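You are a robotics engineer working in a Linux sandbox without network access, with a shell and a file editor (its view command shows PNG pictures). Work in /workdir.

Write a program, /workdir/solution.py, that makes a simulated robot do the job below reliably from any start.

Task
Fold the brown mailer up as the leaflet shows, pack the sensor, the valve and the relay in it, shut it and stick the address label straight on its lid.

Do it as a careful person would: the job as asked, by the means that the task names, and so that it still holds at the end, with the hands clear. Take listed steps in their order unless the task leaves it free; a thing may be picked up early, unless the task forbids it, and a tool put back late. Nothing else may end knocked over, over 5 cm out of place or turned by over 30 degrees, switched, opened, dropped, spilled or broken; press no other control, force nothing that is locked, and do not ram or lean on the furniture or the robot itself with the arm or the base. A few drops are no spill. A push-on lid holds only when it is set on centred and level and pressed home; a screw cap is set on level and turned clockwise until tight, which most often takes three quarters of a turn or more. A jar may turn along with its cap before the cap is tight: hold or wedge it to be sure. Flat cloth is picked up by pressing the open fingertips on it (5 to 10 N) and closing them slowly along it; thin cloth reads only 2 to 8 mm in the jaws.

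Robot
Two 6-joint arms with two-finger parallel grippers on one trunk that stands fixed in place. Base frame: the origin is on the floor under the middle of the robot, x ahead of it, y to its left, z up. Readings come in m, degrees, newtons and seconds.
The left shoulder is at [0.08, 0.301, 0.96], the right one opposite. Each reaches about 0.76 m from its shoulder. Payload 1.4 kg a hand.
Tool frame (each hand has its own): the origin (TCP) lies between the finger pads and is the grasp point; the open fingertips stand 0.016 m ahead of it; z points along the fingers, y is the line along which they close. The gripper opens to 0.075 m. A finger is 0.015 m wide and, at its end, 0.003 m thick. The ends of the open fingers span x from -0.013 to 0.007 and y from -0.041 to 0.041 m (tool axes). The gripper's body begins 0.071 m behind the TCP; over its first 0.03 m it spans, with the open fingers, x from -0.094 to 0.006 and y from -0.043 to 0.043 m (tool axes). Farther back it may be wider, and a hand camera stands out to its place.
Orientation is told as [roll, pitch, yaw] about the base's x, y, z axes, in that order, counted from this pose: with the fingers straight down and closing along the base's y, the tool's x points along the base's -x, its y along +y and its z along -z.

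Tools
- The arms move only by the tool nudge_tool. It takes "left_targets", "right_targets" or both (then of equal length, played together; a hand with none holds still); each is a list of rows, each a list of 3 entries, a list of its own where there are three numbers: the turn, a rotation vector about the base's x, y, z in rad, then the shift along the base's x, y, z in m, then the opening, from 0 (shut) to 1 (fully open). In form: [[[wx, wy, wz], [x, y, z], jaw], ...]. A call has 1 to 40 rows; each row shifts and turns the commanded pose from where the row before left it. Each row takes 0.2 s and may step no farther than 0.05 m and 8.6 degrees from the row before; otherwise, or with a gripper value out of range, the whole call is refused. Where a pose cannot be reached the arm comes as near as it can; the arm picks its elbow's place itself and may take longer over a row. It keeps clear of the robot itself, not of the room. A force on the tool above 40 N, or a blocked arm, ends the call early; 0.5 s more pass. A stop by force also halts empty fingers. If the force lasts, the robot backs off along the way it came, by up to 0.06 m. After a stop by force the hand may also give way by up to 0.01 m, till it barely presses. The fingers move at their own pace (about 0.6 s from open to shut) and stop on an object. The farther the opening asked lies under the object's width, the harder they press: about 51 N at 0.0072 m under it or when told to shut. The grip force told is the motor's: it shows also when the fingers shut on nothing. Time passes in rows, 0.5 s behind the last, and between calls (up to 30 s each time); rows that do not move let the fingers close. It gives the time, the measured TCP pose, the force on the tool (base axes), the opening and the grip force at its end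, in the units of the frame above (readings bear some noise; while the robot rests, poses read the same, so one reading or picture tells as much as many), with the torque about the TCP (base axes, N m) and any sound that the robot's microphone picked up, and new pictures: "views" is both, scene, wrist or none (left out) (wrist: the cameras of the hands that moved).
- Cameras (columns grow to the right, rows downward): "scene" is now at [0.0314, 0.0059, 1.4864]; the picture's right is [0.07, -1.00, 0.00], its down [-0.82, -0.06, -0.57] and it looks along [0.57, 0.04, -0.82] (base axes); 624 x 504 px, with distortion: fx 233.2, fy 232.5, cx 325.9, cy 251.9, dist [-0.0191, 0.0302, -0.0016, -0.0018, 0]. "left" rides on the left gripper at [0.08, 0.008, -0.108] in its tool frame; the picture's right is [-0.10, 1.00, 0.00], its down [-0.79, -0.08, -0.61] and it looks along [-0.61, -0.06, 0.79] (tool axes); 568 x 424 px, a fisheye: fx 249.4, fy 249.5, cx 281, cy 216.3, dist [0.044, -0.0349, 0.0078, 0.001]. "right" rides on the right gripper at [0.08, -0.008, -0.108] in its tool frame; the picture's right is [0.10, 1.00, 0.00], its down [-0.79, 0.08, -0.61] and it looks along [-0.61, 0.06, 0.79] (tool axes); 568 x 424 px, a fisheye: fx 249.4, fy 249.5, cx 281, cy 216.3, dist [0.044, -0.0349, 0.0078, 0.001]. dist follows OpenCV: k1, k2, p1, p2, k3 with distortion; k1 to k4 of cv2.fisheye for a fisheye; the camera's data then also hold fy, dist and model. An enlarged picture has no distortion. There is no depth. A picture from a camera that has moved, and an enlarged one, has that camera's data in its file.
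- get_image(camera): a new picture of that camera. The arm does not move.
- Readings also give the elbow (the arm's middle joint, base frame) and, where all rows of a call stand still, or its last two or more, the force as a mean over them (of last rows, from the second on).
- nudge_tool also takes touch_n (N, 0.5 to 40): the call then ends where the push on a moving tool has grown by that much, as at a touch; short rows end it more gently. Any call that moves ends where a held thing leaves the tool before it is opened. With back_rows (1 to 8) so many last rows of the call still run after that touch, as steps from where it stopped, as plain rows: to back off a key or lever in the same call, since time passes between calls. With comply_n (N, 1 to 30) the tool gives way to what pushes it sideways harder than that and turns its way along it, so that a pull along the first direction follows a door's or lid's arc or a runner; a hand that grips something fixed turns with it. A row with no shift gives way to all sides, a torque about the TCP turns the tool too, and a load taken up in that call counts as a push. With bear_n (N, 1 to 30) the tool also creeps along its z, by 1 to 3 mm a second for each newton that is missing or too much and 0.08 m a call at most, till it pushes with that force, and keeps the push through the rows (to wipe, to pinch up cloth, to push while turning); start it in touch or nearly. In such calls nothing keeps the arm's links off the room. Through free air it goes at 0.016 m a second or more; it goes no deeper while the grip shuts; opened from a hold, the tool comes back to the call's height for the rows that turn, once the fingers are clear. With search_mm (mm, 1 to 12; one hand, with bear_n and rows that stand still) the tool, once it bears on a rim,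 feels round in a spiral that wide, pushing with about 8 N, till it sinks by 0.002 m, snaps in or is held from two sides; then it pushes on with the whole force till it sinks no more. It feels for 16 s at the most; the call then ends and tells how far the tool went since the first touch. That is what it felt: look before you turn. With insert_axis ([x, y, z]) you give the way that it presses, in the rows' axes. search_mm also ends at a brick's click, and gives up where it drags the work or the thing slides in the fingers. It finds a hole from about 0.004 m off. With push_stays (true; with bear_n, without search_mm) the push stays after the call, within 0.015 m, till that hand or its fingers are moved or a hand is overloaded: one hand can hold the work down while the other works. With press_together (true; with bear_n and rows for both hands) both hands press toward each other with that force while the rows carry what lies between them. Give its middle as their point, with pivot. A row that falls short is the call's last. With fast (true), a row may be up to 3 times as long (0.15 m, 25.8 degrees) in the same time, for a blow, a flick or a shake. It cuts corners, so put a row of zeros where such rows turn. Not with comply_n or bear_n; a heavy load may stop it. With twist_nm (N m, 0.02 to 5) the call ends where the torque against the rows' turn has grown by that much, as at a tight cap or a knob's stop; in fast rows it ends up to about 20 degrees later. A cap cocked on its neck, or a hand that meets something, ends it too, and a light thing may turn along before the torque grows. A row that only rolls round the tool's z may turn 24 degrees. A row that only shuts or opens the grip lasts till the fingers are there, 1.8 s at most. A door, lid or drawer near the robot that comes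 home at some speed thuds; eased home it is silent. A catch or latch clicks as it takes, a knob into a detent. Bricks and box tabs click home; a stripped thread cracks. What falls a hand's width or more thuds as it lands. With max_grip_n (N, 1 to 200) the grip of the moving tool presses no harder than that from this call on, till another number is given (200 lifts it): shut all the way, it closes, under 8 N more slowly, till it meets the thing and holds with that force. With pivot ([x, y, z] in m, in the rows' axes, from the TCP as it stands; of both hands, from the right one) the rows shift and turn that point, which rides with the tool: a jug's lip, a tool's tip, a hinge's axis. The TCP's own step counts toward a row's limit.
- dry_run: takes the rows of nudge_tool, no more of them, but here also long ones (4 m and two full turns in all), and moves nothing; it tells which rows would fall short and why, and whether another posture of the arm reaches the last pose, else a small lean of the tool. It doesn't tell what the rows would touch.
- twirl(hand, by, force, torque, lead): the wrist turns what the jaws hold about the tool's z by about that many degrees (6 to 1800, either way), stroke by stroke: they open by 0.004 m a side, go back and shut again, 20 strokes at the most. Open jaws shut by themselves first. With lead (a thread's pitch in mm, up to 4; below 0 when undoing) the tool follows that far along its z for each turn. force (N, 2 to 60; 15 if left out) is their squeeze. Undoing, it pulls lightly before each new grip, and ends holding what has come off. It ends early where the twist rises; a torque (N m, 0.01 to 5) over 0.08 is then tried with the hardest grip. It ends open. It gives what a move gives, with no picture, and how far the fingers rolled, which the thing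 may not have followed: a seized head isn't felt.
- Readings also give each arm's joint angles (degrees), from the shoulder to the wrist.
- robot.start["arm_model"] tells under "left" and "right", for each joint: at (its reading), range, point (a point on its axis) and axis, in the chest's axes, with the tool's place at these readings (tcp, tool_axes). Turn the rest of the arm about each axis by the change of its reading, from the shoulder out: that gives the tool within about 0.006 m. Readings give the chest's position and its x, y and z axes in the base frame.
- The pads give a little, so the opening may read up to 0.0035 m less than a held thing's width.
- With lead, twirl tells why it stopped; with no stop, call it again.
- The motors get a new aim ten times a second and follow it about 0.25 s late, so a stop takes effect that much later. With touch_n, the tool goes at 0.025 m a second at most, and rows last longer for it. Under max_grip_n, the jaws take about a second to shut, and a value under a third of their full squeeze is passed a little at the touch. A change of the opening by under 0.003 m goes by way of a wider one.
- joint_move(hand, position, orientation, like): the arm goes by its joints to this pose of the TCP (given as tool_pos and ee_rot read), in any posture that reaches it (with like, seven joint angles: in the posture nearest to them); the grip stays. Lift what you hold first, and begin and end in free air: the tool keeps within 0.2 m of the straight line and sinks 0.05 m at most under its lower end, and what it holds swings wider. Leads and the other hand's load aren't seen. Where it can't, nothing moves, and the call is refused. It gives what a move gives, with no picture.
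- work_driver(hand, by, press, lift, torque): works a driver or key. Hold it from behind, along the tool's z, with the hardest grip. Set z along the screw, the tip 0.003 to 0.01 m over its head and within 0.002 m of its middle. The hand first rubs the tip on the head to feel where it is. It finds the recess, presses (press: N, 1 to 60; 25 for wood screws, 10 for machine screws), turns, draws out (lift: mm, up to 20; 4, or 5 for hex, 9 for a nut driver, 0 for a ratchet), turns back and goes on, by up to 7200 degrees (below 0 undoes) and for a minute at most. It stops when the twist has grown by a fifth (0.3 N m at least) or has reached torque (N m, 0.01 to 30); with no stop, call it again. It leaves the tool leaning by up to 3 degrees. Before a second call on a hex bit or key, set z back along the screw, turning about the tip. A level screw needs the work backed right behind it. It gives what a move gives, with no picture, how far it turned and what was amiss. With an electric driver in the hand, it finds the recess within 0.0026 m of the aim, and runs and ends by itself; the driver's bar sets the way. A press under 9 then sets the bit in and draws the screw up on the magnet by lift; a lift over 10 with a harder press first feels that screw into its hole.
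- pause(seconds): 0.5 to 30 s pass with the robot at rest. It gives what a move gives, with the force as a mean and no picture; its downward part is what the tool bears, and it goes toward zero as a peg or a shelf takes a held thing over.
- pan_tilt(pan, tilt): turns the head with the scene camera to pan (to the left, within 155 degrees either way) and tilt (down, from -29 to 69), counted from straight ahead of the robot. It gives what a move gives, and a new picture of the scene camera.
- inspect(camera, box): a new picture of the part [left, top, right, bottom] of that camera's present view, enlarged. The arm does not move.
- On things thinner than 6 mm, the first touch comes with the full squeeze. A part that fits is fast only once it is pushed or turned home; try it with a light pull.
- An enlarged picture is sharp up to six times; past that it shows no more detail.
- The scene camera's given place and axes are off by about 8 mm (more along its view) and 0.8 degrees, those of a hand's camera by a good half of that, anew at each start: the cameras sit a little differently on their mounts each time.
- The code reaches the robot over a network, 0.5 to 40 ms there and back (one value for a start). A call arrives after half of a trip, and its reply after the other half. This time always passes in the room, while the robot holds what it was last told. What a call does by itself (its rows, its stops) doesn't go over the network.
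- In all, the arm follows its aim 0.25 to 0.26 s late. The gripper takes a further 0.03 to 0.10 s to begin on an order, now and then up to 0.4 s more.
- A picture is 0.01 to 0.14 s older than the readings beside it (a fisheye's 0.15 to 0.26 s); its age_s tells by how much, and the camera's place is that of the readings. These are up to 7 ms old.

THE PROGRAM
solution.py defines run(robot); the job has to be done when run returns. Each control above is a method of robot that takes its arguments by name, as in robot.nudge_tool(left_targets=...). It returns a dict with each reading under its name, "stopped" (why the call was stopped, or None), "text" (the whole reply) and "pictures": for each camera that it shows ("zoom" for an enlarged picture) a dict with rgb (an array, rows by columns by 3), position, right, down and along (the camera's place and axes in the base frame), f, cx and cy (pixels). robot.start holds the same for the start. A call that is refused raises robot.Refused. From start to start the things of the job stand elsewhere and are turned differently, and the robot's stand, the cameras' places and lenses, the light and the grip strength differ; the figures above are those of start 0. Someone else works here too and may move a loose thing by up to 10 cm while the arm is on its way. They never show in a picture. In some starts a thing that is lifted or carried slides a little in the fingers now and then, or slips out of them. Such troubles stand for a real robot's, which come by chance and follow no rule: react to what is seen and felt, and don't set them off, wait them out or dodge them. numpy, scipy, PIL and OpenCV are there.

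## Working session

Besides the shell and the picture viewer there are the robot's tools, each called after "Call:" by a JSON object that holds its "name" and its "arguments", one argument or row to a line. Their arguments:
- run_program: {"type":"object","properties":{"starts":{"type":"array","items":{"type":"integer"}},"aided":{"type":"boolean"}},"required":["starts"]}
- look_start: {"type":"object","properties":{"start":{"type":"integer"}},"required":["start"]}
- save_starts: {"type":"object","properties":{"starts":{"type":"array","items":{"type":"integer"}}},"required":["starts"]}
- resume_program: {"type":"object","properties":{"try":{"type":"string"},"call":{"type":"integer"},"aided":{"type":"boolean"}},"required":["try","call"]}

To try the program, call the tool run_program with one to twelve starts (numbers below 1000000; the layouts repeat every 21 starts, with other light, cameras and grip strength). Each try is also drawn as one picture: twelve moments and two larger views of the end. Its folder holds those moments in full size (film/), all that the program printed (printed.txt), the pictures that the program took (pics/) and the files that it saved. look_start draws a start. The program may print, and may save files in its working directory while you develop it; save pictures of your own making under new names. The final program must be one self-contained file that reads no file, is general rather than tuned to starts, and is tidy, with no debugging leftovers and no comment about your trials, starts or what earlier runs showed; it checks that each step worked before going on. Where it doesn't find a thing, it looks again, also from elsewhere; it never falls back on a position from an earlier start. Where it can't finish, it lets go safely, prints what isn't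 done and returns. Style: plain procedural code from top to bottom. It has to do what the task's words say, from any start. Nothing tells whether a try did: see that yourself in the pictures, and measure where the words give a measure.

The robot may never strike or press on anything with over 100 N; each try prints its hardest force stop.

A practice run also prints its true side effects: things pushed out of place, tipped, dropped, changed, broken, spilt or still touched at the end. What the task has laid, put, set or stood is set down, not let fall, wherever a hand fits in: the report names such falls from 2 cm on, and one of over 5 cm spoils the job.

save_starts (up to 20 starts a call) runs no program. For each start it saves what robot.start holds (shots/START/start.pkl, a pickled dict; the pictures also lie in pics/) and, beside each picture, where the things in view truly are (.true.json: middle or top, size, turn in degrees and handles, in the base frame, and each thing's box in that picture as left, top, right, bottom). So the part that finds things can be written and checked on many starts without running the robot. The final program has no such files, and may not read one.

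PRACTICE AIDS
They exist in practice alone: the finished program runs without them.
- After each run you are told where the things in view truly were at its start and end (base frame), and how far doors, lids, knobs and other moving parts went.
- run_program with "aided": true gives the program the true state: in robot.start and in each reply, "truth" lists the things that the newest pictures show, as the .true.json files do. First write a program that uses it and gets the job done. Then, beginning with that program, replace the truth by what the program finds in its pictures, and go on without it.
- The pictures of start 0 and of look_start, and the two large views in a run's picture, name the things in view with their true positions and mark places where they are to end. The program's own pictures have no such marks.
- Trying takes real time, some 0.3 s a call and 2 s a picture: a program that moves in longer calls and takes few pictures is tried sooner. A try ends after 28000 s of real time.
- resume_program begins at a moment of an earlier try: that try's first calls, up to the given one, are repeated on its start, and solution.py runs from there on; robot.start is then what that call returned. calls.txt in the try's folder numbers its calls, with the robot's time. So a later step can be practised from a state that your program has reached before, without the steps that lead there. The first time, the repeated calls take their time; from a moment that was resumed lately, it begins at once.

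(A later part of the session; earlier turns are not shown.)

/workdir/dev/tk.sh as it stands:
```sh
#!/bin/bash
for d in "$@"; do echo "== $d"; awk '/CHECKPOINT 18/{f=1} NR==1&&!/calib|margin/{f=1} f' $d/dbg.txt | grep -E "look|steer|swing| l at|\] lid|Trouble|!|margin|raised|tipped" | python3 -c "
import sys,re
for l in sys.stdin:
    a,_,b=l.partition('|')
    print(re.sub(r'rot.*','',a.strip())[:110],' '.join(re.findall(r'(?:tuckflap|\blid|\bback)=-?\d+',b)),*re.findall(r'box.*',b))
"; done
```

```bash
cd /workdir && cat src/a_base.py src/c_see.py
```

```text
import itertools
import re

import numpy as np
import cv2
from scipy.optimize import least_squares
from scipy.spatial.transform import Rotation

# Lengths are in mm, angles in degrees, forces in N. A pose is a 4 x 4 matrix.

TABLE = 740.0
SIDE = {'left': 1, 'right': -1}
S = {}


# ---------------------------------------------------------------- geometry

def sin(a):
    return np.sin(np.radians(a))


def cos(a):
    return np.cos(np.radians(a))


def unit(v):
    v = np.asarray(v, float)
    return v / (np.linalg.norm(v, axis=-1, keepdims=True) + 1e-12)


def shift(*p):
    T = np.eye(4)
    T[:3, 3] = np.ravel(p)
    return T


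def turn(axis, angle, about=(0, 0, 0)):
    """The pose that turns by angle round the axis through a point."""
    T = np.eye(4)
    T[:3, :3] = cv2.Rodrigues(unit(axis) * np.radians(angle))[0]
    T[:3, 3] = about - T[:3, :3] @ about
    return T


def twist(v):
    """The pose made of a shift v[:3] and a rotation vector v[3:]."""
    return shift(v[:3]) @ turn(v[3:], np.linalg.norm(v[3:]))


def rotvec(T):
    return np.degrees(Rotation.from_matrix(T[:3, :3]).as_rotvec())


def inv(T):
    return np.linalg.inv(T)


def at(T, p):
    return np.asarray(p, float) @ T[:3, :3].T + T[:3, 3]


def flat_pose(x, y, yaw, z=TABLE):
    return shift(x, y, z) @ turn(Z, yaw)


def heading(T):
    return np.degrees(np.arctan2(T[1, 0], T[0, 0]))


def wrap(a, period=360):
    return (a + period / 2) % period - period / 2


X, Y, Z = np.eye(3)
DOWN = np.diag([-1.0, 1, -1, 1])


# ---------------------------------------------------------------- the arms' joints

def chain(h, q):
    """A point on each joint's axis, the axes, and the tool's pose."""
    s = SIDE[h]
    base = shift(60, 300 * s, 960) @ turn(Z, -s * q[0])
    upper = base @ shift(20, 0, 0) @ turn(Y, q[1])
    fore = upper @ shift(0, 0, 264) @ turn(Y, q[2] - 90)
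    wrist = fore @ shift(245, 0, 60) @ turn(Y, q[3] - 90)
    hand = wrist @ shift(0, 0, -74) @ turn(X, s * (q[4] - 90)) @ turn(Z, s * q[5]) @ DOWN
    points = np.array([T[:3, 3] for T in (base, upper, fore, wrist, hand, hand)])
    axes = np.array([-s * Z, base[:3, 1], base[:3, 1], base[:3, 1], s * wrist[:3, 0], -s * hand[:3, 2]])
    return points, axes, hand @ shift(44, 0, 166.3)


def forward(h, q):
    return chain(h, q)[2]


def joints_for(h, T):
    s = SIDE[h]
    w = at(T, [-44, 0, -166.3]) - [60, 300 * s, 960]
    yaw = np.degrees(np.arctan2(w[1], w[0]))
    pitch, roll, spin = Rotation.from_matrix((turn(Z, -yaw) @ T @ DOWN)[:3, :3]).as_euler('YXZ', degrees=True)
    v = np.array([np.hypot(w[0], w[1]) - 20 + 74 * sin(pitch), w[2] + 74 * cos(pitch)])
    fore = np.hypot(245, 60)
    bend = np.degrees(np.arccos(np.clip((v @ v - 264 ** 2 - fore ** 2) / (2 * 264 * fore), -1, 1)))
    q2 = np.degrees(np.arctan2(v[0], v[1]) - np.arctan2(fore * sin(bend), 264 + fore * cos(bend)))
    q3 = bend + np.degrees(np.arctan2(60, 245))
    return np.array([-s * yaw, q2, q3, pitch + 180 - q2 - q3, s * roll + 90, s * spin])


def read_pose(h, reply):
    T = shift(1000 * np.array(reply[h + '_tool_pos']))
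    T[:3, :3] = Rotation.from_euler('xyz', reply[h + '_ee_rot'], degrees=True).as_matrix()
    return T @ DOWN


# ---------------------------------------------------------------- pictures

def camera_pose(pic):
    T = shift(1000 * np.array(pic['position']))
    u, _, v = np.linalg.svd(np.column_stack([pic['right'], pic['down'], pic['along']]))
    T[:3, :3] = u @ v
    return T


def project(pic, p):
    """Pixels of points given in the camera's axes."""
    x, y, z = np.moveaxis(p, -1, 0)
    k = pic.get('dist')
    if 'fish' in str(pic.get('model')):
        r = np.hypot(x, y) + 1e-9
        t = np.minimum(np.arctan2(r, z), 1.6)
        g = t * (1 + k[0] * t ** 2 + k[1] * t ** 4 + k[2] * t ** 6 + k[3] * t ** 8) / r
        x, y = x * g, y * g
    else:
        x, y = x / np.maximum(z, 1), y / np.maximum(z, 1)
        if k is not None:
            r = np.minimum(x * x + y * y, 4)
            g = 1 + k[0] * r + k[1] * r * r
            x, y = x * g + 2 * k[2] * x * y + k[3] * (r + 2 * x * x), y * g + k[2] * (r + 2 * y * y) + 2 * k[3] * x * y
    return np.stack([pic['cx'] + pic['f'] * x, pic['cy'] + pic.get('fy', pic['f']) * y], -1)


def sample(image, px):
    return cv2.remap(image, px.astype(np.float32), None, cv2.INTER_LINEAR, borderValue=0)


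def prepare(pic):
    """Adds to a picture how brown each pixel is, how much like the table, and where it shows anything."""
    rgb = pic['rgb'].astype(np.float32)
    red, green, blue = np.moveaxis(cv2.GaussianBlur(rgb, (0, 0), 0.8) + 4, -1, 0)
    warm, mid = np.log(red / blue), np.log(green / blue)
    valid = np.ones(warm.shape, np.uint8)
    if 'fish' in str(pic.get('model')):
        valid[:] = 0
        cv2.circle(valid, (int(pic['cx']), int(pic['cy'])), 268, 1, -1)
    grey = (valid > 0) & (blue > 50) & (warm < 0.1) & (warm > -0.45)
    if grey.any():
        warm, mid = warm - np.median(warm[grey]), mid - np.median(mid[grey])
    pic['brown'] = ((warm > 0.3) & (warm < 1.15) & (mid > 0.42 * warm) & (mid < 0.8 * warm)).astype(np.float32)
    ratio = np.median((blue / red)[pic['brown'] > 0]) if pic['brown'].any() else 0.55
    pic['pale'] = rgb[..., 2] - 0.8 * ratio * rgb[..., 0]
    pic['red'] = cv2.GaussianBlur(rgb[..., 0] - 0.4 * rgb[..., 2], (0, 0), 1)
    pic['warm'], pic['valid'] = warm, cv2.erode(valid, np.ones((5, 5), np.uint8), borderValue=0)
    return pic


def mailer_mask(pic, T, poses, scale=1):
    """The pixels that the mailer covers, with T leading from its axes to the camera's."""
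    mask = np.zeros(np.multiply(pic['valid'].shape, scale), np.uint8)
    for name, (points, _) in RIMS.items():
        px = np.clip(project(pic, at(T @ poses[name], np.concatenate([points, points.mean(0)[None]]))), -3000, 3000)
        for face in ((px + 0.5) * scale - 0.5) * 8:
            cv2.fillPoly(mask, [face.astype(np.int32)], 1, shift=3)
    return mask


def match_outline(pic, T, folds, reach):
    """Pairs points of the mailer's outline with the nearest border between card and background in the picture."""
    poses = panel_poses(folds)
    mask = mailer_mask(pic, T, poses, 2).astype(np.float32)
    names, points, px, normal = [], [], [], []
    for name, (rim, way) in RIMS.items():
        p = project(pic, at(T @ poses[name], rim))
        n = unit(project(pic, at(T @ poses[name], rim + way)) - p)[..., ::-1] * [1, -1]
        plus, minus = (sample(mask, (p + k * n) * 2 + 0.5) for k in (2.5, -2.5))
        n = n * np.sign(minus - plus)[..., None]
        outer = (np.sum((p - p[::-1]) * n, -1) > 0) & (abs(minus - plus) > 0.9)
        outer &= sample(mask, (p + 7 * n) * 2 + 0.5) < 0.1
        names += [name] * outer.sum()
        points.append(rim[outer]), px.append(p[outer]), normal.append(n[outer])
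    names, points, px, normal = np.array(names), np.vstack(points), np.vstack(px), np.vstack(normal)
    if len(px) == 0:
        return names, points, px, normal, 0
    steps = np.arange(-reach - 6, reach + 6.1, 0.5)
    line = px[:, None] + steps[:, None] * normal[:, None]
    pale, brown, valid = (sample(pic[k].astype(np.float32), line) for k in ('pale', 'brown', 'valid'))
    i = np.arange(12, len(steps) - 12)
    rise = (pale[:, i + 2] - pale[:, i - 2]) / (pale[:, i + 5] + 10).clip(10)
    good = (brown[:, i - 12] > 0.5) & (brown[:, i + 7] < 0.5) & (brown[:, i + 12] < 0.5) & (valid[:, i + 5] * valid[:, i - 12] > 0.9)
    rise = np.where(good & (rise > 0.1), pale[:, i + 2] - pale[:, i - 2], 0)
    best = np.argmax(rise / (1 + (steps[i] / reach) ** 2), 1)
    rows = np.arange(len(px))
    found = (rise[rows, best] > 0) & (best > 0) & (best < len(i) - 1)
    near = i[best][:, None] + np.arange(-3, 4)
    slope = (pale[rows[:, None], near + 1] - pale[rows[:, None], near - 1]).clip(1e-3) ** 2
    offset = (steps[near] * slope).sum(1) / slope.sum(1)
    seen = int(((valid[:, len(steps) // 2] > 0.9) & (brown[:, len(steps) // 2 - 12] > 0.5)).sum())
    return names[found], points[found], (px + offset[:, None] * normal)[found], normal[found], seen


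def match_lines(pic, T, folds, reach):
    """Pairs points of the creases, cuts and slots in view with the nearest dark lines in the picture."""
    poses = panel_poses(folds)
    lines = [line for line in LINES if all(abs(folds.get(name, 0)) < 8 for name in line[1])]
    if not lines:
        return np.array([], str), np.zeros((0, 3)), np.zeros((0, 2)), np.zeros((0, 2)), 0
    names = np.array([panel for panel, _, p in lines for _ in p])
    points = np.vstack([p for _, _, p in lines])
    here, along, across = (np.vstack([at(poses[panel], p + unit(p[1] - p[0]) @ R) for panel, _, p in lines])
                           for R in (np.zeros((3, 3)), np.eye(3), turn(Z, 90)[:3, :3]))
    px, along, across = (project(pic, at(T, p)) for p in (here, along, across))
    along = unit(along - px)
    normal = along[:, ::-1] * [1, -1]
    scale = abs(np.sum((across - px) * normal, 1))
    steps = np.arange(-reach - 1, reach + 1.1, 0.5)
    line = px[:, None] + steps[:, None] * normal[:, None]
    flank = (np.maximum(3, 5 * scale)[:, None] * normal)[:, None]
    middle, one, other = (sum(sample(pic['red'], line + k * flank + j * along[:, None]) for j in (-2, 0, 2)) for k in (0, 1, -1))
    clear = np.min([sample(pic['brown'] * pic['valid'], line + k * flank) for k in (1.3, -1.3)], 0) > 0.9
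    depth = np.where(clear, 1 - middle / np.minimum(one, other).clip(10), 0)
    best = np.argmax(depth / (1 + (steps / reach) ** 2), 1)
    deepest = depth[np.arange(len(px)), best]
    weight = (depth - 0.5 * deepest[:, None]).clip(0) * (abs(steps - steps[best, None]) < 2 + 3 * scale[:, None])
    offset = weight @ steps / (weight.sum(1) + 1e-9)
    seen = clear[:, len(steps) // 2] & (scale > 0.5) & ~hidden(here, inv(T)[:3, 3], poses)
    found = seen & (deepest > 0.05) & (best > 0) & (best < len(steps) - 1)
    return names[found], points[found], (px + offset[:, None] * normal)[found], normal[found], int(seen.sum())


def match(pic, T, folds, reach):
    edges, lines = match_outline(pic, T, folds, reach), match_lines(pic, T, folds, min(reach, 10))
    if reach > 12:
        return edges
    return (*[np.concatenate(pair) for pair in zip(edges[:4], lines[:4])], edges[4] + lines[4])


def outline_misses(pic, T, folds, pairs):
    names, points, px, normal, _ = pairs
    poses = panel_poses(folds)
    moved = np.empty_like(points)
    for name in set(names):
        moved[names == name] = at(poses[name], points[names == name])
    return np.sum((project(pic, at(T, moved)) - px) * normal, 1)


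def fluting(pic, T, folds, name, edge):
    """How plainly a picture shows the card's flutes along the cut edge of a panel."""
    points = np.concatenate([np.linspace(a, b, int(2 * np.hypot(*np.subtract(a, b)))) for a, b in zip(edge, edge[1:])])
    points = np.stack([np.c_[points, np.full(len(points), z)] for z in np.arange(-1.5, 4.6, 0.5)])
    line = sample(np.log(pic['rgb'][..., 0].astype(np.float32) + 6), project(pic, at(T @ panel_poses(folds)[name], points)))
    return np.median(abs(cv2.GaussianBlur(line, (7, 1), 1) - cv2.GaussianBlur(line, (31, 1), 6)), 1).max()


def fit_shape(pic, explain, spread):
    """Finds rough numbers v, within three times their spread, for which the mailer covers the brown of a picture."""
    worth = pic['brown'] - 0.4

    def score(v):
        (T,), folds = explain(v)
        return (mailer_mask(pic, T, panel_poses(folds)) * worth).sum() - 30 * np.sum((v / spread) ** 2)

    v = np.zeros(len(spread))
    for size in (1, 0.5, 0.25, 0.12):
        for step in size * np.diag(spread)[spread > 1.9]:
            v = max((v + k * step for k in (0, 1, -1, 2, -2)), key=score)
    return v


def fit_outline(pics, explain, spread, reaches, start=0):
    """Finds the numbers v, each about as large as its spread, for which explain(v) lays the mailer on the pictures.

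    explain gives the mailer's pose in each camera, and its folds. Returned are v and the share of the
    outline in view that fits.
    """
    spread = np.asarray(spread, float)
    v = np.zeros(len(spread)) + start
    centre = v * (abs(v) > spread)

    def misses(v):
        poses, folds = explain(v)
        return np.concatenate([outline_misses(p, T, folds, m) for p, T, m in zip(pics, poses, matches)])

    for reach in reaches:
        poses, folds = explain(v)
        matches = [match(p, T, folds, reach) for p, T in zip(pics, poses)]
        miss = misses(v)
        J = np.column_stack([(misses(v + 0.05 * e) - miss) / 0.05 for e in np.eye(len(v))])
        step = np.zeros(len(v))
        for width in reach * np.array([1, 0.6, 0.4, 0.3, 0.25, 0.25]):
            weight = 1 / (1 + ((miss + J @ step) / width) ** 2) ** 2 / (4 * width) ** 2
            information = J.T @ (J * weight[:, None])
            step = -np.linalg.solve(information + np.diag(spread ** -2), J.T @ (weight * miss) + (v - centre) / spread ** 2)
        v = v + step
    return v, (abs(misses(v)) < 1.3).sum() / max(sum(m[4] for m in matches), 100)
```

```bash
cd /workdir && cat src/d_move.py; cat dev/o.py; ls runs/070_start45 | grep jpg | tr '\n' ' '
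```

```text
# ---------------------------------------------------------------- moving the arms

LOW = np.array([-148, -88, 15, -88, 2, -118.0])
HIGH = np.array([173, 118, 175, 88, 178, 118.0])
STIFFNESS = np.radians([80, 80, 80, 10, 10, 10]) * 1000  # N mm a degree
FRICTION = np.array([0.35, 1.15, 0.9, 0.85, 0.65, 0.62])  # degrees by which a joint trails its command
TIP = np.array([0, 0, 16.0])
OPEN = 75.0


class Failed(Exception):
    """A step did not work."""


def require(condition, trouble):
    if not condition:
        raise Failed(trouble)


def call(name, **arguments):
    reply = getattr(S['robot'], name)(**arguments)
    if 'left_tool_pos' in reply:
        S['reply'] = reply
    S['clicks'] += reply['text'].count('click')
    return reply


def begin(robot):
    S.update(robot=robot, reply=robot.start, box=np.eye(4), folds={}, scene=np.eye(4), place=None, carried=None, pinch=None,
             clicks=0)
    for h in SIDE:
        T = read_pose(h, robot.start)
        S[h] = dict(command=T, q=joints_for(h, T), lead=np.zeros(6), offsets=np.zeros(6), local=np.zeros(6),
                    trim=np.zeros(6), jaw=OPEN, way=way(T), mount=MOUNT[h])


def read_joints(h):
    return joints_for(h, read_pose(h, S['reply']))


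def tool_pose(h):
    """Where the hand truly is."""
    return twist_at(forward(h, read_joints(h) + S[h]['offsets']), S[h]['local'])


def twist_at(T, v):
    """A tool pose shifted by v[:3] and turned by v[3:] about its tip, in base axes."""
    return shift(v[:3]) @ turn(v[3:], np.linalg.norm(v[3:]), at(T, TIP)) @ T


def gap(h):
    return 1000 * S['reply'][h + '_finger_gap']


def way(pose, point=TIP, force=(0, 0, 0), jaw=None, free=False):
    """A pose to pass, with the force that the tool's point is to push with; a free one is reached joint by joint."""
    return dict(pose=pose, point=np.array(point, float), force=np.array(force, float), jaw=jaw, free=free)


def aim(place, fingers, closing, point=TIP, force=(0, 0, 0), frame=None, **more):
    """The way that puts a point of the tool at a place; everything is given in the mailer's axes or another frame."""
    frame = S['box'] if frame is None else frame
    z = unit(fingers)
    y = unit(closing - z * (z @ closing))
    T = np.eye(4)
    T[:3, :3] = np.column_stack([np.cross(y, z), y, z])
    return way(frame @ shift(place) @ T @ shift(-np.array(point)), point, frame[:3, :3] @ force, **more)


def shifted(w, by=(0, 0, 0), force=None, frame=None, **more):
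    """The same way, moved along the mailer's axes or with another force."""
    R = (S['box'] if frame is None else frame)[:3, :3]
    return {**w, 'pose': shift(R @ by) @ w['pose'], 'force': w['force'] if force is None else R @ force,
            'jaw': None, 'free': False, **more}


def margin(h, pose):
    """By how many degrees the joints stay inside their ranges."""
    q = joints_for(h, pose) - S[h]['offsets']
    return min((q - LOW).min(), (HIGH - q).min(), q[2] - 20)


def leeway(h, pose, trunk=193):
    """How much room a pose leaves at the joints, over the table and before the trunk; 3 mm count as a degree."""
    x, y, z = np.vstack([chain(h, joints_for(h, pose))[0][3:5], at(pose, [[88, 0, -120], [-96, 45, -70], [-96, -45, -70]])]).T
    ahead = np.where(abs(y) > 230, 99, x - trunk + 20 * (z > 1010))
    return min(margin(h, pose), (z.min() - TABLE - 13) / 3, ahead.min() / 3)


def between(h, a, b, step):
    """The ways of single rows from a to b."""
    start, end = at(a['pose'], b['point']), at(b['pose'], b['point'])
    spin = rotvec(b['pose'] @ inv(a['pose']))
    qa, qb = joints_for(h, a['pose']), joints_for(h, b['pose'])
    angle = np.linalg.norm(qb - qa) if b['free'] else np.linalg.norm(spin)
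    n = int(max(np.linalg.norm(end - start) / step, angle / min(7.5, 0.6 * step),
                np.linalg.norm(b['force'] - a['force']) / 2.5)) + 1
    ways = []
    for t in np.arange(1, n + 1) / n:
        pose = shift(t * (end - start)) @ turn(spin, t * np.linalg.norm(spin), start) @ a['pose']
        if b['free']:
            straight, pose = pose, forward(h, qa + t * (qb - qa))
            pose = shift(max(0, (at(straight, TIP) - at(pose, TIP))[2]) * Z) @ pose
        ways.append({**b, 'pose': pose, 'force': a['force'] + t * (b['force'] - a['force'])})
    return ways


def command_for(h, w):
    """The command that brings the soft, rubbing joints to a way."""
    arm = S[h]
    q = joints_for(h, twist_at(w['pose'], arm['trim'] - arm['local'])) - arm['offsets']
    arm['lead'] = np.clip(arm['lead'] + 8 * (q - arm['q']), -FRICTION, FRICTION)
    arm['q'], arm['way'] = q, w
    points, axes, T = chain(h, q)
    load = np.cross(axes, at(T, w['point']) - points) @ w['force'] / STIFFNESS
    return forward(h, np.clip(q + arm['lead'] + load, LOW + 0.5, HIGH - 0.5))


def move(step=30, rest=0, options=None, **ways):
    """Takes one or both hands along their ways, by about step mm a row; two hands keep in time way by way."""
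    goals = []
    for i in range(max(map(len, ways.values()))):
        paths = {h: between(h, S[h]['way'], w[i], step) if i < len(w) else [S[h]['way']] for h, w in ways.items()}
        n = max(map(len, paths.values()))
        for k in range(n):
            goals.append({})
            for h, path in paths.items():
                w = path[-(-(k + 1) * len(path) // n) - 1]
                S[h]['jaw'] = S[h]['jaw'] if w['jaw'] is None else w['jaw']
                goals[-1][h] = command_for(h, w), S[h]['jaw']
    play(goals + goals[-1:] * rest, options or {}, (step <= 15) + (step <= 30))


def play(goals, options, bumps):
    """Sends the hands through commanded poses and openings, going on after so many stops."""
    while goals:
        rows, reached = {h: [] for h in goals[0]}, []
        command = {h: S[h]['command'] for h in rows}
        for i, goal in enumerate(goals):
            steps = {h: np.r_[(T - command[h])[:3, 3], rotvec(T @ inv(command[h]))] for h, (T, _) in goal.items()}
            parts = int(max(max(np.linalg.norm(v[:3]) / 49, np.linalg.norm(v[3:]) / 8.5) for v in steps.values())) + 1
            if len(reached) + parts > 40:
                break
            for _ in range(parts):
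                for h, v in steps.items():
                    rows[h].append([list(np.radians(v[3:] / parts)), list(v[:3] / parts / 1000), goal[h][1] / OPEN])
                    command[h] = shift(v[:3] / parts) @ turn(v[3:], np.linalg.norm(v[3:]) / parts, command[h][:3, 3]) @ command[h]
                reached.append((i, dict(command)))
        reply = call('nudge_tool', **{h + '_targets': r for h, r in rows.items()}, **options)
        cut = re.search(r'(?:stopped in|as the arm can:) row (\d+)', reply['text'])
        row = int(cut[1]) - 1 if cut else len(reached) - 1
        for h in rows:
            before, goal = reached[row - 1][1][h] if row else S[h]['command'], reached[row][1][h]
            short = re.search(h + r' hand out of reach.*?short by ([\d.]+) m and ([\d.]+) deg', reply['text'])
            S[h]['command'] = stopped_short(before, goal, short) if short else goal
        if 'out of reach' in reply['text'] and not reply['stopped']:
            require(all(apart(S[h]['command'], goals[reached[row][0]][h][0]) < 70 for h in rows), 'a hand cannot get to its place')
        goals = goals[reached[row][0] + (not reply['stopped']):]
        if reply['stopped']:
            goals = [{h: (S[h]['command'], S[h]['jaw']) for h in SIDE} | goal for goal in goals]
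            for h in SIDE:
                S[h]['command'] = read_pose(h, reply)
            bumps -= 'held thing left' not in reply['stopped']
            require(bumps >= 0, 'a move ended short: ' + reply['stopped'])


def apart(a, b):
    """How far two poses are apart, with 3 mm for each degree."""
    return np.linalg.norm((b - a)[:3, 3]) + 3 * np.linalg.norm(rotvec(b @ inv(a)))


def stopped_short(a, b, short):
    """Where the command stands after a row from a to b has fallen short."""
    t = np.clip(1 - (1000 * float(short[1]) + 3 * float(short[2])) / (apart(a, b) + 1e-9), 0, 1)
    spin = rotvec(b @ inv(a))
    return shift(t * (b - a)[:3, 3]) @ turn(spin, t * np.linalg.norm(spin), a[:3, 3]) @ a


def miss(h):
    """How far the tool's point is from its way, in the mailer's axes."""
    w = S[h]['way']
    return S['box'][:3, :3].T @ (at(tool_pose(h), w['point']) - at(w['pose'], w['point']))


def where(h, point=None):
    """The place of a point of the tool in the mailer's axes."""
    return at(inv(S['box']) @ tool_pose(h), S[h]['way']['point'] if point is None else point)


def settle(h, axes=(1, 1, 1), close=0.8, tries=3):
    """Corrects the command till the hand is on its way along the given axes of the mailer."""
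    for _ in range(tries):
        off = S['box'][:3, :3] @ (miss(h) * axes)
        tilt = rotvec(tool_pose(h) @ inv(S[h]['way']['pose']))
        if np.linalg.norm(off) < close:
            return
        S[h]['trim'] = np.clip(S[h]['trim'] - 0.7 * np.r_[off, tilt], -25, 25)
        move(**{h: [S[h]['way']]})


def approach(h, ways):
    """Goes along ways twice, the second time corrected by what the hand has missed their end by."""
    move(step=8, **{h: ways})
    S[h]['trim'][:3] -= S['box'][:3, :3] @ miss(h)
    move(step=8, **{h: ways})


def travel(**ways):
    """Takes hands through free air."""
    for h in ways:
        S[h]['trim'] = np.zeros(6)
    move(step=45, **{h: [{**w, 'free': True} for w in path] for h, path in ways.items()})


def parked(h):
    return way(shift(270, 400 * SIDE[h], 960) @ DOWN, jaw=OPEN)


def ready(h):
    """The way over the table from which a hand goes out to the parts."""
    return way(shift(330, min(330, S['edge'] - 110) if h == 'left' else -330, 920) @ DOWN)


def aside(h):
    """The way on which an arm hides nothing of the table."""
    return way(shift(200, 470 * SIDE[h], 1010) @ turn(Z, 30 * SIDE[h]) @ DOWN, jaw=OPEN)


"o.py run cols width n n n ... : montage of the program's own debug pictures"
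import sys,glob,cv2,numpy as np
d=sys.argv[1]; d=d if '/' in d else f'/workdir/runs/{d}'; cols,w=int(sys.argv[2]),int(sys.argv[3]); a=sys.argv[4:]
F=sorted(glob.glob(d+'/o*.jpg'),key=lambda f:int(f.split('/o')[-1][:-4])); N=[int(f.split('/o')[-1][:-4]) for f in F]
if a: F=[f for f,n in zip(F,N) if any(int(x.split('-')[0])<=n<=int(x.split('-')[-1]) for x in a)]
I=[]
for f in F:
    im=cv2.resize(cv2.imread(f),(w,int(w*0.78)),interpolation=cv2.INTER_AREA); cv2.putText(im,f.split('/o')[-1][:-4],(3,14),0,0.5,(0,0,255),2); I.append(im)
I+=[I[0]*0]*(-len(I)%cols); cv2.imwrite('/workdir/scratch/m.png',np.vstack([np.hstack(I[i:i+cols]) for i in range(0,len(I),cols)]))
o032.jpg o075.jpg o081.jpg o087.jpg o093.jpg o099.jpg o105.jpg o108.jpg o122.jpg o125.jpg o134.jpg o142.jpg o145.jpg o157.jpg o160.jpg o174.jpg o177.jpg o186.jpg o189.jpg o197.jpg o200.jpg o208.jpg o211.jpg o221.jpg o227.jpg o231.jpg o234.jpg o240.jpg o243.jpg o247.jpg o251.jpg o256.jpg o265.jpg o268.jpg o279.jpg o289.jpg o295.jpg o315.jpg o336.jpg o358.jpg o372.jpg o385.jpg o398.jpg o409.jpg o417.jpg o427.jpg o445.jpg o447.jpg o449.jpg o456.jpg o458.jpg o461.jpg o462.jpg o463.jpg o469.jpg o471.jpg o478.jpg o482.jpg o491.jpg o501.jpg o521.jpg o522.jpg o523.jpg o529.jpg o531.jpg o539.jpg o543.jpg o554.jpg 
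```

```bash
cd /workdir && python3 dev/o.py 070_start45 3 600 417-456 && cp scratch/m.png scratch/m1.png; sed -n 1,140p src/e_find.py
```

```text
# ---------------------------------------------------------------- finding the mailer, and where the hands truly are

MOUNT = {'left': twist(np.array([79.8, 7.9, -107.3, -28.43, -31.37, 91.77])),
         'right': twist(np.array([79.8, -7.9, -107.3, -30.55, -27.72, 81.10]))}
FRONT_ANGLES = np.arange(50, 101)
FINGER_EDGE = np.array([(6.5, 44.5, -8), (6, 40, 16), (6, 37.5, 16), (-6, 37.5, 16), (-27, 38, -8)])


def picture(camera):
    call('pause', seconds=0.5)
    return prepare(dict(call('get_image', camera=camera)['pictures'][camera]))


def scene_camera(pic):
    return camera_pose(pic) @ S['scene']


def hand_camera(h):
    return tool_pose(h) @ S[h]['mount']


def enlarged(place, half):
    """An enlarged picture of what the scene camera sees round a place."""
    view = S['view']
    p = at(inv(scene_camera(view)), place)
    u, v = project(view, p)
    size = view['f'] * half / p[2]
    height, width = view['rgb'].shape[:2]
    box = np.clip([u - size, v - 0.8 * size, u + size, v + 0.8 * size], 0, [width - 1, height - 1] * 2)
    return prepare(dict(call('inspect', camera='scene', box=[int(b) for b in box])['pictures']['zoom']))


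def from_above(pic, camera, image, height=0, scale=3):
    """An image of a camera laid on the table's plane; rows run along x and columns along y, scale mm each."""
    x, y = np.mgrid[100:900:scale, -700:700:scale].astype(float)
    return sample(image, project(pic, at(inv(camera), np.stack([x, y, np.full_like(x, TABLE + height)], -1))))


def find_blank(pic):
    """The pose of the flat blank, by trying its shape at every turn."""
    brown = from_above(pic, scene_camera(pic), pic['brown'], scale=5)
    brown = np.pad(2 * brown - 1, 70, constant_values=-1)
    best = (-1e9, None)
    for yaw in range(0, 360, 4):
        shape = np.zeros((141, 141), np.float32)
        for _, _, _, outline in PANELS.values():
            corners = np.array(outline) @ turn(Z, yaw)[:2, :2].T / 5 + 70
            cv2.fillPoly(shape, [np.round(corners[:, ::-1]).astype(np.int32)], 1)
        _, score, _, (j, i) = cv2.minMaxLoc(cv2.matchTemplate(brown, shape, cv2.TM_CCORR))
        if score / shape.sum() > best[0]:
            best = (score / shape.sum(), flat_pose(100 + 5 * i, -700 + 5 * j, yaw))
    return best[1] if best[0] > 0.3 else None


def fit_mount(h, pic):
    """The hand camera's place on the hand, from the open fingertips in front of the card."""
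    rgb = pic['rgb'].astype(np.float32)
    red = rgb[..., 0] - 0.8 * rgb[..., 2]
    t = np.r_[np.arange(0.1, 0.95, 0.07), 1.3, 1.5, 1.7, np.arange(3.1, 3.95, 0.07)]
    edge = np.column_stack([np.interp(t, range(5), c) for c in FINGER_EDGE.T])
    ahead = np.column_stack([np.interp(t + 0.01, range(5), c) for c in FINGER_EDGE.T])
    edge, ahead = (np.vstack([e, e * [1, -1, 1]]) for e in (edge, ahead))
    v = np.zeros(3)

    def pixels(v, points=edge):
        return project(pic, at(inv(shift(v) @ MOUNT[h]), points))

    for reach in (14, 10, 5, 3, 3):
        px = pixels(v)
        normal = unit(pixels(v, ahead) - px)[:, ::-1] * [-1, 1] * np.sign(edge[:, 1:2])
        steps = np.arange(-reach, reach + 0.1, 0.25)
        line = px[:, None] + steps[:, None] * normal[:, None]
        rise = (sample(red, line + normal[:, None]) - sample(red, line - normal[:, None])).clip(0)
        rise *= (rise > 0.6 * rise.max(1, keepdims=True)) & (abs(steps - steps[rise.argmax(1), None]) < 2)
        good = rise.max(1) > 0.4 * np.percentile(rise.max(1), 80)
        found = px + normal * ((rise @ steps) / (rise.sum(1) + 1e-9))[:, None]
        fit = least_squares(lambda v: np.r_[np.sum((pixels(v) - found) * normal, 1)[good], v / 10], v,
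                            loss='cauchy', f_scale=reach / 5)
        v = fit.x
    return shift(v) @ MOUNT[h] if (abs(fit.fun) < 1).sum() > 0.7 * len(edge) else None


def sight(pic, camera, box):
    """The flat blank's pose in a camera, from a guess that may be some degrees off."""
    pivot = shift(0, 0, -200 if 'dist' in pic else 0)

    def explain(v):
        return [inv(camera @ pivot @ twist(v) @ inv(pivot)) @ box], {}

    v, share = fit_outline([pic], explain, [15] * 3 + [4] * 3, (40, 40, 30, 20, 12, 7, 4, 3, 3))
    return explain(v)[0][0] if share > 0.5 else None


def find_mailer():
    """Finds the flat blank with the scene camera, and by it that camera's true height and tilt."""
    for pan, tilt in ((0, 58), (15, 50), (-15, 64)):
        S['view'] = prepare(dict(call('pan_tilt', pan=pan, tilt=tilt)['pictures']['scene']))
        box = find_blank(S['view'])
        if box is None:
            continue
        pic = enlarged(at(box, [0, 70, 0]), 330)
        T = sight(pic, scene_camera(pic), box)
        if T is not None:
            S['box'] = box
            return pic, T
    raise Failed('the flat mailer is not to be seen')


def calibrate(scene_pic, scene_sight):
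    """Finds the offsets of all joints and the cameras' true places from views of the flat blank."""
    views = []
    centre = at(S['box'], [0, 30, 0])
    for h, s in SIDE.items():
        mounts = []
        for yaw, lean, height in ((20, (0, 0), 70), (80, (0, -0.3), 90), (-35, (0.3, -0.2), 100), (45, (0.1, 0), 60)):
            frame = flat_pose(np.clip(centre[0], 380, 440), s * max(s * centre[1] + 20, -30), -s * yaw)
            travel(**{h: [aim([-40, 0, height], [lean[0], s * lean[1], -1], Y, frame=frame, jaw=OPEN)]})
            pic = picture(h)
            mounts.append(fit_mount(h, pic))
            T = sight(pic, hand_camera(h), S['box'])
            if T is not None:
                views.append((h, read_joints(h), T))
        travel(**{h: [aside(h)]})
        mounts = [m for m in mounts if m is not None]
        if not mounts or sum(v[0] == h for v in views) < 2:
            raise Failed('the %s camera does not show the blank and the fingers' % h)
        S[h]['mount'] = shift(np.median([m[:3, 3] for m in mounts], 0) - MOUNT[h][:3, 3]) @ MOUNT[h]

    def misses(v):
        box = S['box'] @ flat_pose(*v[:3], 0)
        scene = inv(camera_pose(scene_pic)) @ box @ inv(scene_sight)
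        out = [scene[:3, 3] / 6, rotvec(scene) / 0.5, v[3:] / 2]
        for h, q, T in views:
            seen = box @ inv(S[h]['mount'] @ T)
            told = forward(h, q + (v[3:9] if h == 'left' else v[9:]))
            out += [(seen - told)[:3, 3] / 1.5, rotvec(seen @ inv(told)) / [0.4, 0.4, 0.8], (seen - forward(h, q))[:3, 3] / 10]
        return np.concatenate(out)

    fit = least_squares(misses, np.zeros(15), loss='soft_l1')
    v = fit.x
```

View /workdir/scratch/m.png

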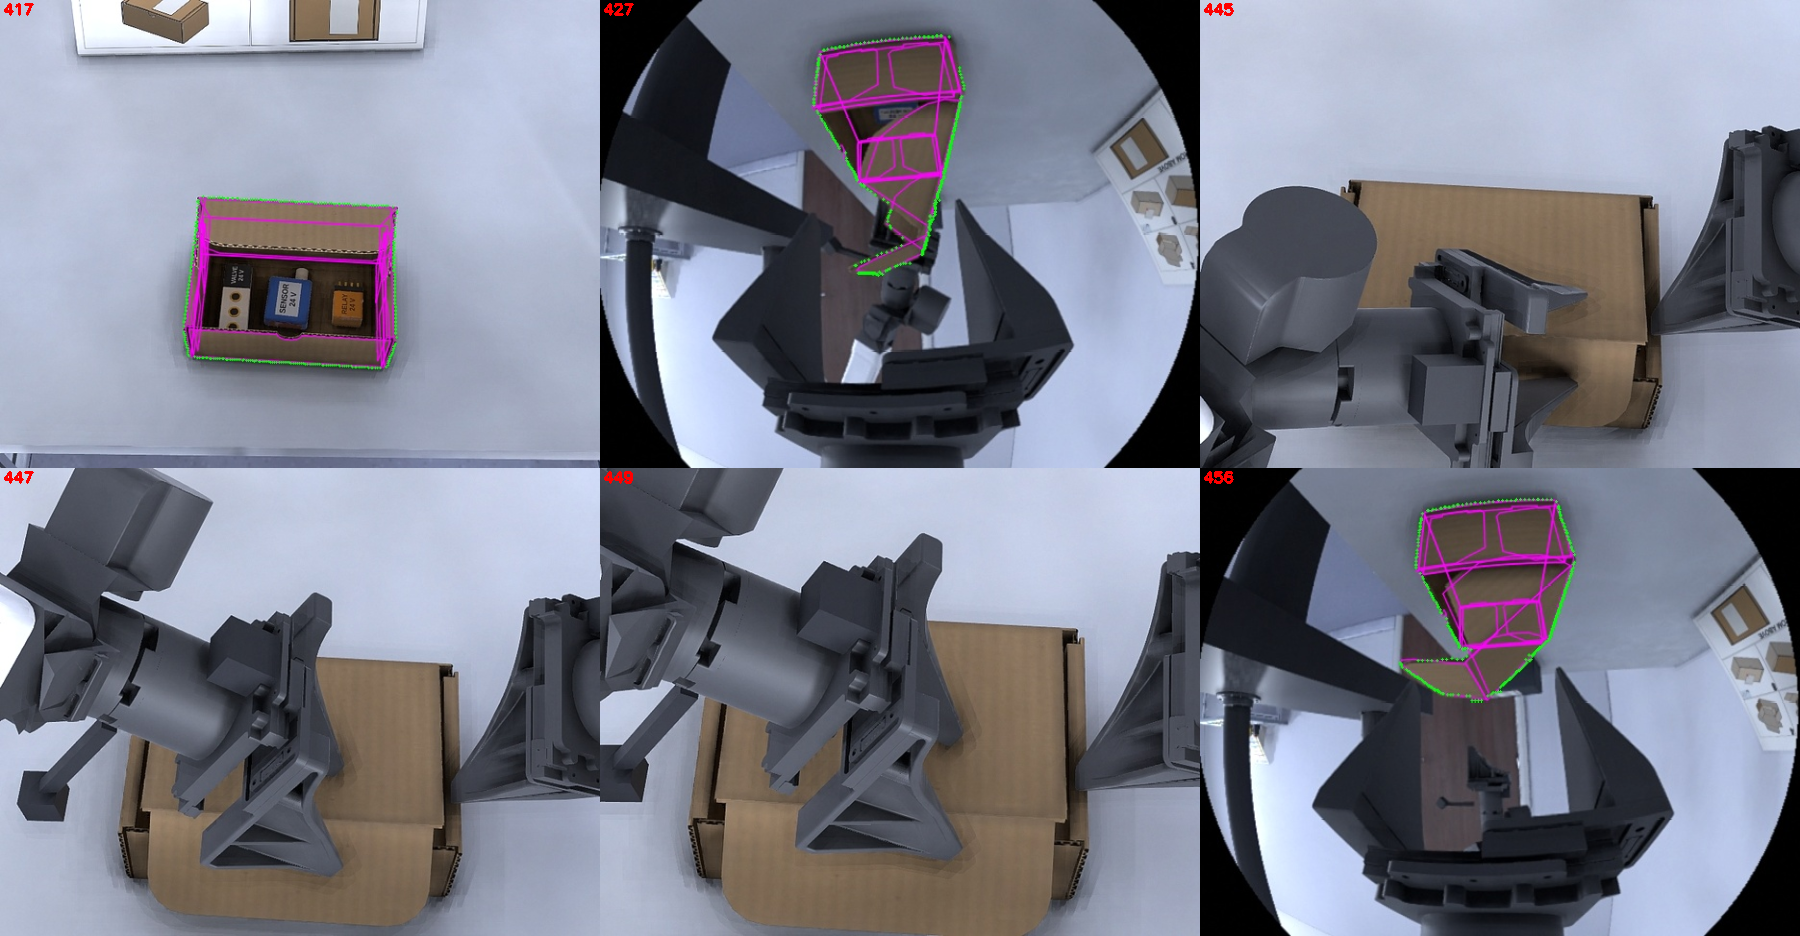

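```bash
cd /workdir && sed -n 140,230p src/e_find.py; grep -n -m3 -E "calib|offsets" runs/070_start45/dbg.txt | cut -c1-400; for d in runs/070_start*; do echo "$d $(dev/tk.sh $d | grep -m1 'look left' | cut -c1-80)"; dev/tk.sh $d | grep -E " in " | head -5 | sed -n '1p;5p' | cut -c1-120; done
```

```text
    v = fit.x
    S['box'] = S['box'] @ flat_pose(*v[:3], 0)
    S['scene'] = inv(camera_pose(scene_pic)) @ S['box'] @ inv(scene_sight)
    for h, offsets in (('left', v[3:9]), ('right', v[9:])):
        S[h]['offsets'] = offsets
        S[h]['way'] = way(forward(h, S[h]['q'] + offsets))
    debug('calibration', v[3:9], v[9:], [S[h]['mount'][:3, 3] - MOUNT[h][:3, 3] for h in SIDE], round(np.sqrt(np.mean(fit.fun ** 2)), 2), len(views))


def look(h=None, moved=3, unsure=None, half=290, needed=True):
    """Updates the mailer's pose and unsure folds from the scene camera, or these and the hand's pose from its camera.

    Returns the share of the outline that fits; a needed look fails where that is small.
    """
    unsure = unsure or {}
    pic = S['picture'] = picture(h) if h else enlarged(at(S['box'], [0, 40, 60]), half)
    if h:
        S[h]['local'] = np.zeros(6)
    camera = tool_pose(h) if h else scene_camera(pic)

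    def state(v):
        folds = {**S['folds'], **{name: S['folds'].get(name, 0) + a for name, a in zip(unsure, v[9:])}}
        return S['box'] @ flat_pose(*v[:3], 0), folds

    def explain(v):
        box, folds = state(v)
        return [inv(twist_at(camera, v[3:9]) @ S[h]['mount'] if h else camera @ twist(v[3:9])) @ box], folds

    own = np.array([1.5, 1.5, 2, 0.6, 0.6, 1] if h else [0.3] * 3 + [0.03] * 3)
    share, v = 0, None
    for far, loose in ((moved, 1), (moved, 5)) if h else ((moved, 1), (20, 1), (50, 1)):
        spread = np.r_[far, far, min(far / 2.5, 12), loose * own, list(unsure.values())]
        fit = (fit_outline([pic], explain, spread, (30, 20) * (loose > 1) + (20, 12, 7, 4, 3, 3)) if h else
               fit_outline([pic], explain, spread, (12, 7, 4, 3, 3), fit_shape(pic, explain, spread)))
        if v is None or fit[1] > share + 0.1:
            v, share = fit
        if share > (0.8 if h else 0.6):
            break
    debug('look', h or '', v[:3], v[3:9] if h else dict(zip(unsure, [round(state(v)[1][k]) for k in unsure])), round(share, 2), overlay=(pic, explain(v)[0][0], state(v)[1]))
    if share > 0.4:
        S['box'], S['folds'] = state(v)
        if h:
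            S[h]['local'] = v[3:9]
    if h:
        S[h]['way'] = {**S[h]['way'], 'pose': twist_at(forward(h, S[h]['q'] + S[h]['offsets']), S[h]['local'] - S[h]['trim'])}
    require(share > 0.4 or not needed, 'the mailer does not look as it should')
    return share


def choose(unsure, *guesses):
    """Looks with each of some guesses at the folds, and keeps the one that fits best."""
    box, folds, fits = S['box'], S['folds'], []
    for guess in guesses:
        S.update(box=box, folds=folds | guess)
        fits.append((look(moved=15, unsure=unsure, needed=False), S['box'], S['folds']))
    share, S['box'], S['folds'] = max(fits, key=lambda fit: fit[0])
    require(share > 0.4, 'the mailer does not look as it should')


def see_fold(name, edges, angles):
    """Measures a fold by the cut edges of its panel in the last picture; tells whether they show."""
    T = inv(scene_camera(S['picture'])) @ S['box']
    plain = np.array([min(fluting(S['picture'], T, {**S['folds'], name: a}, name, edge) for edge in edges) for a in angles])
    if plain.max() > 0.07:
        S['folds'][name] = angles[(plain > 0.85 * plain.max()) & (abs(angles - angles[plain.argmax()]) < 7)].mean()
    debug('edge', name, round(plain.max(), 2), fold(name))
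    return plain.max() > 0.07


def front_edge(h):
    return [(-15 * SIDE[h], -124), (-85 * SIDE[h], -124)]


def see_front_wall():
    if not see_fold('front', [front_edge(h) for h in SIDE], FRONT_ANGLES):
        choose(dict(front=8, front_earL=10, front_earR=10), {}, dict(front=0, front_earL=0, front_earR=0))
    return fold('front')


def see_front_ear(h):
    edge = [(-SIDE[h] * x, -y) for x, y in ((100, 120.5), (120, 120.5), (141, 108.7))]
    see_fold('front_ear' + LETTER[h], [edge], np.arange(-60, 121, 3))
    return fold('front_ear' + LETTER[h])


def flap_shows(h):
    """Whether the last picture shows card beside a side wall."""
    points = [[(-SIDE[h] * x, y, 0) for x in (120, 130, 140)] for y in range(-40, 41, 10)]
    return sample(S['picture']['brown'], project(S['picture'], at(inv(scene_camera(S['picture'])) @ S['box'], points))).mean() > 0.3


3:[29] calibration [-0.1 -0.1  0.3  0.2  0.6  4.1] [-0.6 -0.5  0.9 -0.1 -1.2 -1.7] [array([-5.1,  6.1,  5.8]), array([ 2.8, -0.6, -1.7])] 0.49 8 |  box[2. 1. 2.] y1 t0
runs/070_start26 [416] look left [ 2.5 -2.8  0.2] [ 0.2  0.1  1.9 -0.3 -0.1  0.1] 0.69 lid=22 box
[421] steer [-2.2 -0.1  0. ] [4.1 1.6 4.2] in -0.1 felt 33 tuckflap=69 lid=37 box[-4.  4.  1.] y-0 t0
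[425] steer [-3.   1.6 -0.1] [ 8.3 -6.2  6.9] in 1.5 felt 40 tuckflap=111 lid=52 box[-4.  4.  1.] y-0 t0
runs/070_start34 [425] look left [ 0.6 -1.5  0. ] [ 0.1  0.   1.7 -0.3 -0.2  0.1] 0.71 lid=22 box
[429] steer [-1.8 -0.4 -4. ] [0.8 1.6 1.6] in 2.0 felt 35 tuckflap=71 lid=40 box[-3. -3.  1.] y-0 t0
[433] steer [-3.2  3.5 -0.4] [ 5.6 -4.4  6.7] in 3.4 felt 39 tuckflap=113 lid=56 box[-3. -3.  1.] y-0 t0
runs/070_start44 [439] look left [ 0.8 -2.6  0.4] [ 0.2  0.1  1.4 -0.3 -0.1  0.1] 0.7 lid=23 box[
[442] steer [-1.2 -0.9 -1.5] [0.5 0.3 0.6] in 0.1 felt 34 tuckflap=71 lid=37 box[-2. -4.  1.] y-0 t0
[446] steer [-2.6  0.5 -0.4] [ 3.5 -7.1  1.9] in 0.6 felt 41 tuckflap=114 lid=47 box[-2. -4.  1.] y-0 t0
runs/070_start45 [427] look left [ 2.5 -0.9  0.1] [ 1.6  3.9  6.4 -0.5 -0.3  0.9] 0.7 lid=21 box[
[433] steer [-0.6  3.   2.2] [4.  1.3 8. ] in 1.1 felt 28 tuckflap=62 lid=40 box[-3.  1.  1.] y0 t0
[437] steer [-2.6 -6.9 -6.6] [7.2 7.4 8.3] in -3.5 felt 49 tuckflap=90 lid=69 box[-3.  1.  1.] y0 t0
runs/070_start48 [474] look left [ 0.  -1.5 -0.2] [ 0.1 -0.   1.6 -0.2 -0.   0.1] 0.74 lid=24 box
[477] steer [ 0.  -0.5 -3.9] [-0.  -0.4  2. ] in 1.9 felt 36 tuckflap=72 lid=38 box[-5.  3.  1.] y2 t0
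[481] steer [-2.3  2.   1.6] [ 2.8 -9.3  4.8] in 1.1 felt 39 tuckflap=115 lid=48 box[-5.  3.  1.] y2 t0
runs/070_start52 [485] look left [ 1.1  1.  -0.9] [-0.1  0.1  1.2 -0.2 -0.1  0.1] 0.67 lid=23 box
[489] steer [-1.3 -0.4 -2.2] [3.2 0.8 2.8] in 1.0 felt 34 tuckflap=71 lid=40 box[-0.  2.  1.] y2 t0
[493] steer [-3.   2.6 -1.2] [ 7.3 -3.2  7.7] in 2.9 felt 40 tuckflap=114 lid=57 box[-0.  2.  1.] y1 t0
runs/070_start54 [424] look left [ 3.   4.1 -0. ] [-0.3  0.2  0.6 -0.   0.2 -0.2] 0.69 lid=22 box
[427] steer [-1.6  0.4 -2.1] [ 0.6 -0.7  1.2] in 1.6 felt 33 tuckflap=66 lid=42 box[-4. -7.  1.] y-0 t0
[431] steer [-1.7 -0.7 -2.2] [3.3 0.2 3.4] in 0.3 felt 43 tuckflap=107 lid=62 box[-4. -7.  1.] y-0 t0
runs/070_start56 [429] look left [ 0.8  1.4 -0.5] [-0.1  0.   0.2 -0.1 -0.  -0. ] 0.8 lid=24 box[
[434] steer [-1.7  0.  -4.7] [2.5 3.8 3.6] in 2.9 felt 35 tuckflap=74 lid=41 box[-2.  0.  1.] y0 t0
[438] steer [-2.6  1.4 -0.4] [6.7 1.5 7.7] in 1.5 felt 41 tuckflap=113 lid=58 box[-2.  1.  1.] y0 t0
runs/070_start58 [394] look left [ 2.  -0.5 -0.9] [ 0.   0.1  0.5 -0.1 -0.2  0.2] 0.72 lid=22 box
[400] steer [-1.7 -1.9  0.4] [2.8 1.5 2.5] in -1.8 felt 34 tuckflap=66 lid=40 box[ 3. -1.  1.] y-0 t0
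[404] steer [-2.6 -0.7 -1.6] [ 6.1 -1.1  5.6] in 0.1 felt 43 tuckflap=113 lid=55 box[ 3. -1.  1.] y-0 t0
runs/070_start60 [409] look left [ 1.2  0.2 -0. ] [-0.2  1.8  0.1 -1.6  1.4 -0.2] 0.71 lid=21 box
[414] steer [-2.3  0.3 -0.3] [5.6 0.7 4.5] in 0.4 felt 33 tuckflap=66 lid=39 box[ 5. -2.  1.] y0 t0
[418] steer [-2.7 -1.4 -1.2] [ 9.2 -1.7  6.4] in -0.8 felt 43 tuckflap=106 lid=54 box[ 5. -2.  1.] y0 t0
runs/070_start63 [373] look left [ 1.8  2.2 -0.4] [-0.1  0.1  0.1  0.   0.1 -0.1] 0.82 lid=28 box
[378] steer [-1.  -0.6 -1.6] [3.7 1.3 2.5] in 0.5 felt 34 tuckflap=64 lid=41 box[7. 0. 1.] y-0 t0
[382] steer [-2.1 -1.2 -1. ] [ 6.6 -0.8  5.2] in -0.7 felt 43 tuckflap=110 lid=55 box[7. 0. 1.] y-0 t0
runs/070_start67 [451] look left [ 2.2  2.5 -0.6] [-0.2  0.1  0.1  0.1  0.  -0.1] 0.52 lid=20 box
[456] steer [-1.7  0.3 -2.2] [ 1.  -0.4  2.6] in 1.6 felt 32 tuckflap=65 lid=41 box[-1. -5.  1.] y0 t0
[460] steer [-1.9 -1.7 -1.3] [ 4.  -1.3  3.6] in -1.0 felt 43 tuckflap=106 lid=57 box[-1. -5.  1.] y0 t0
```

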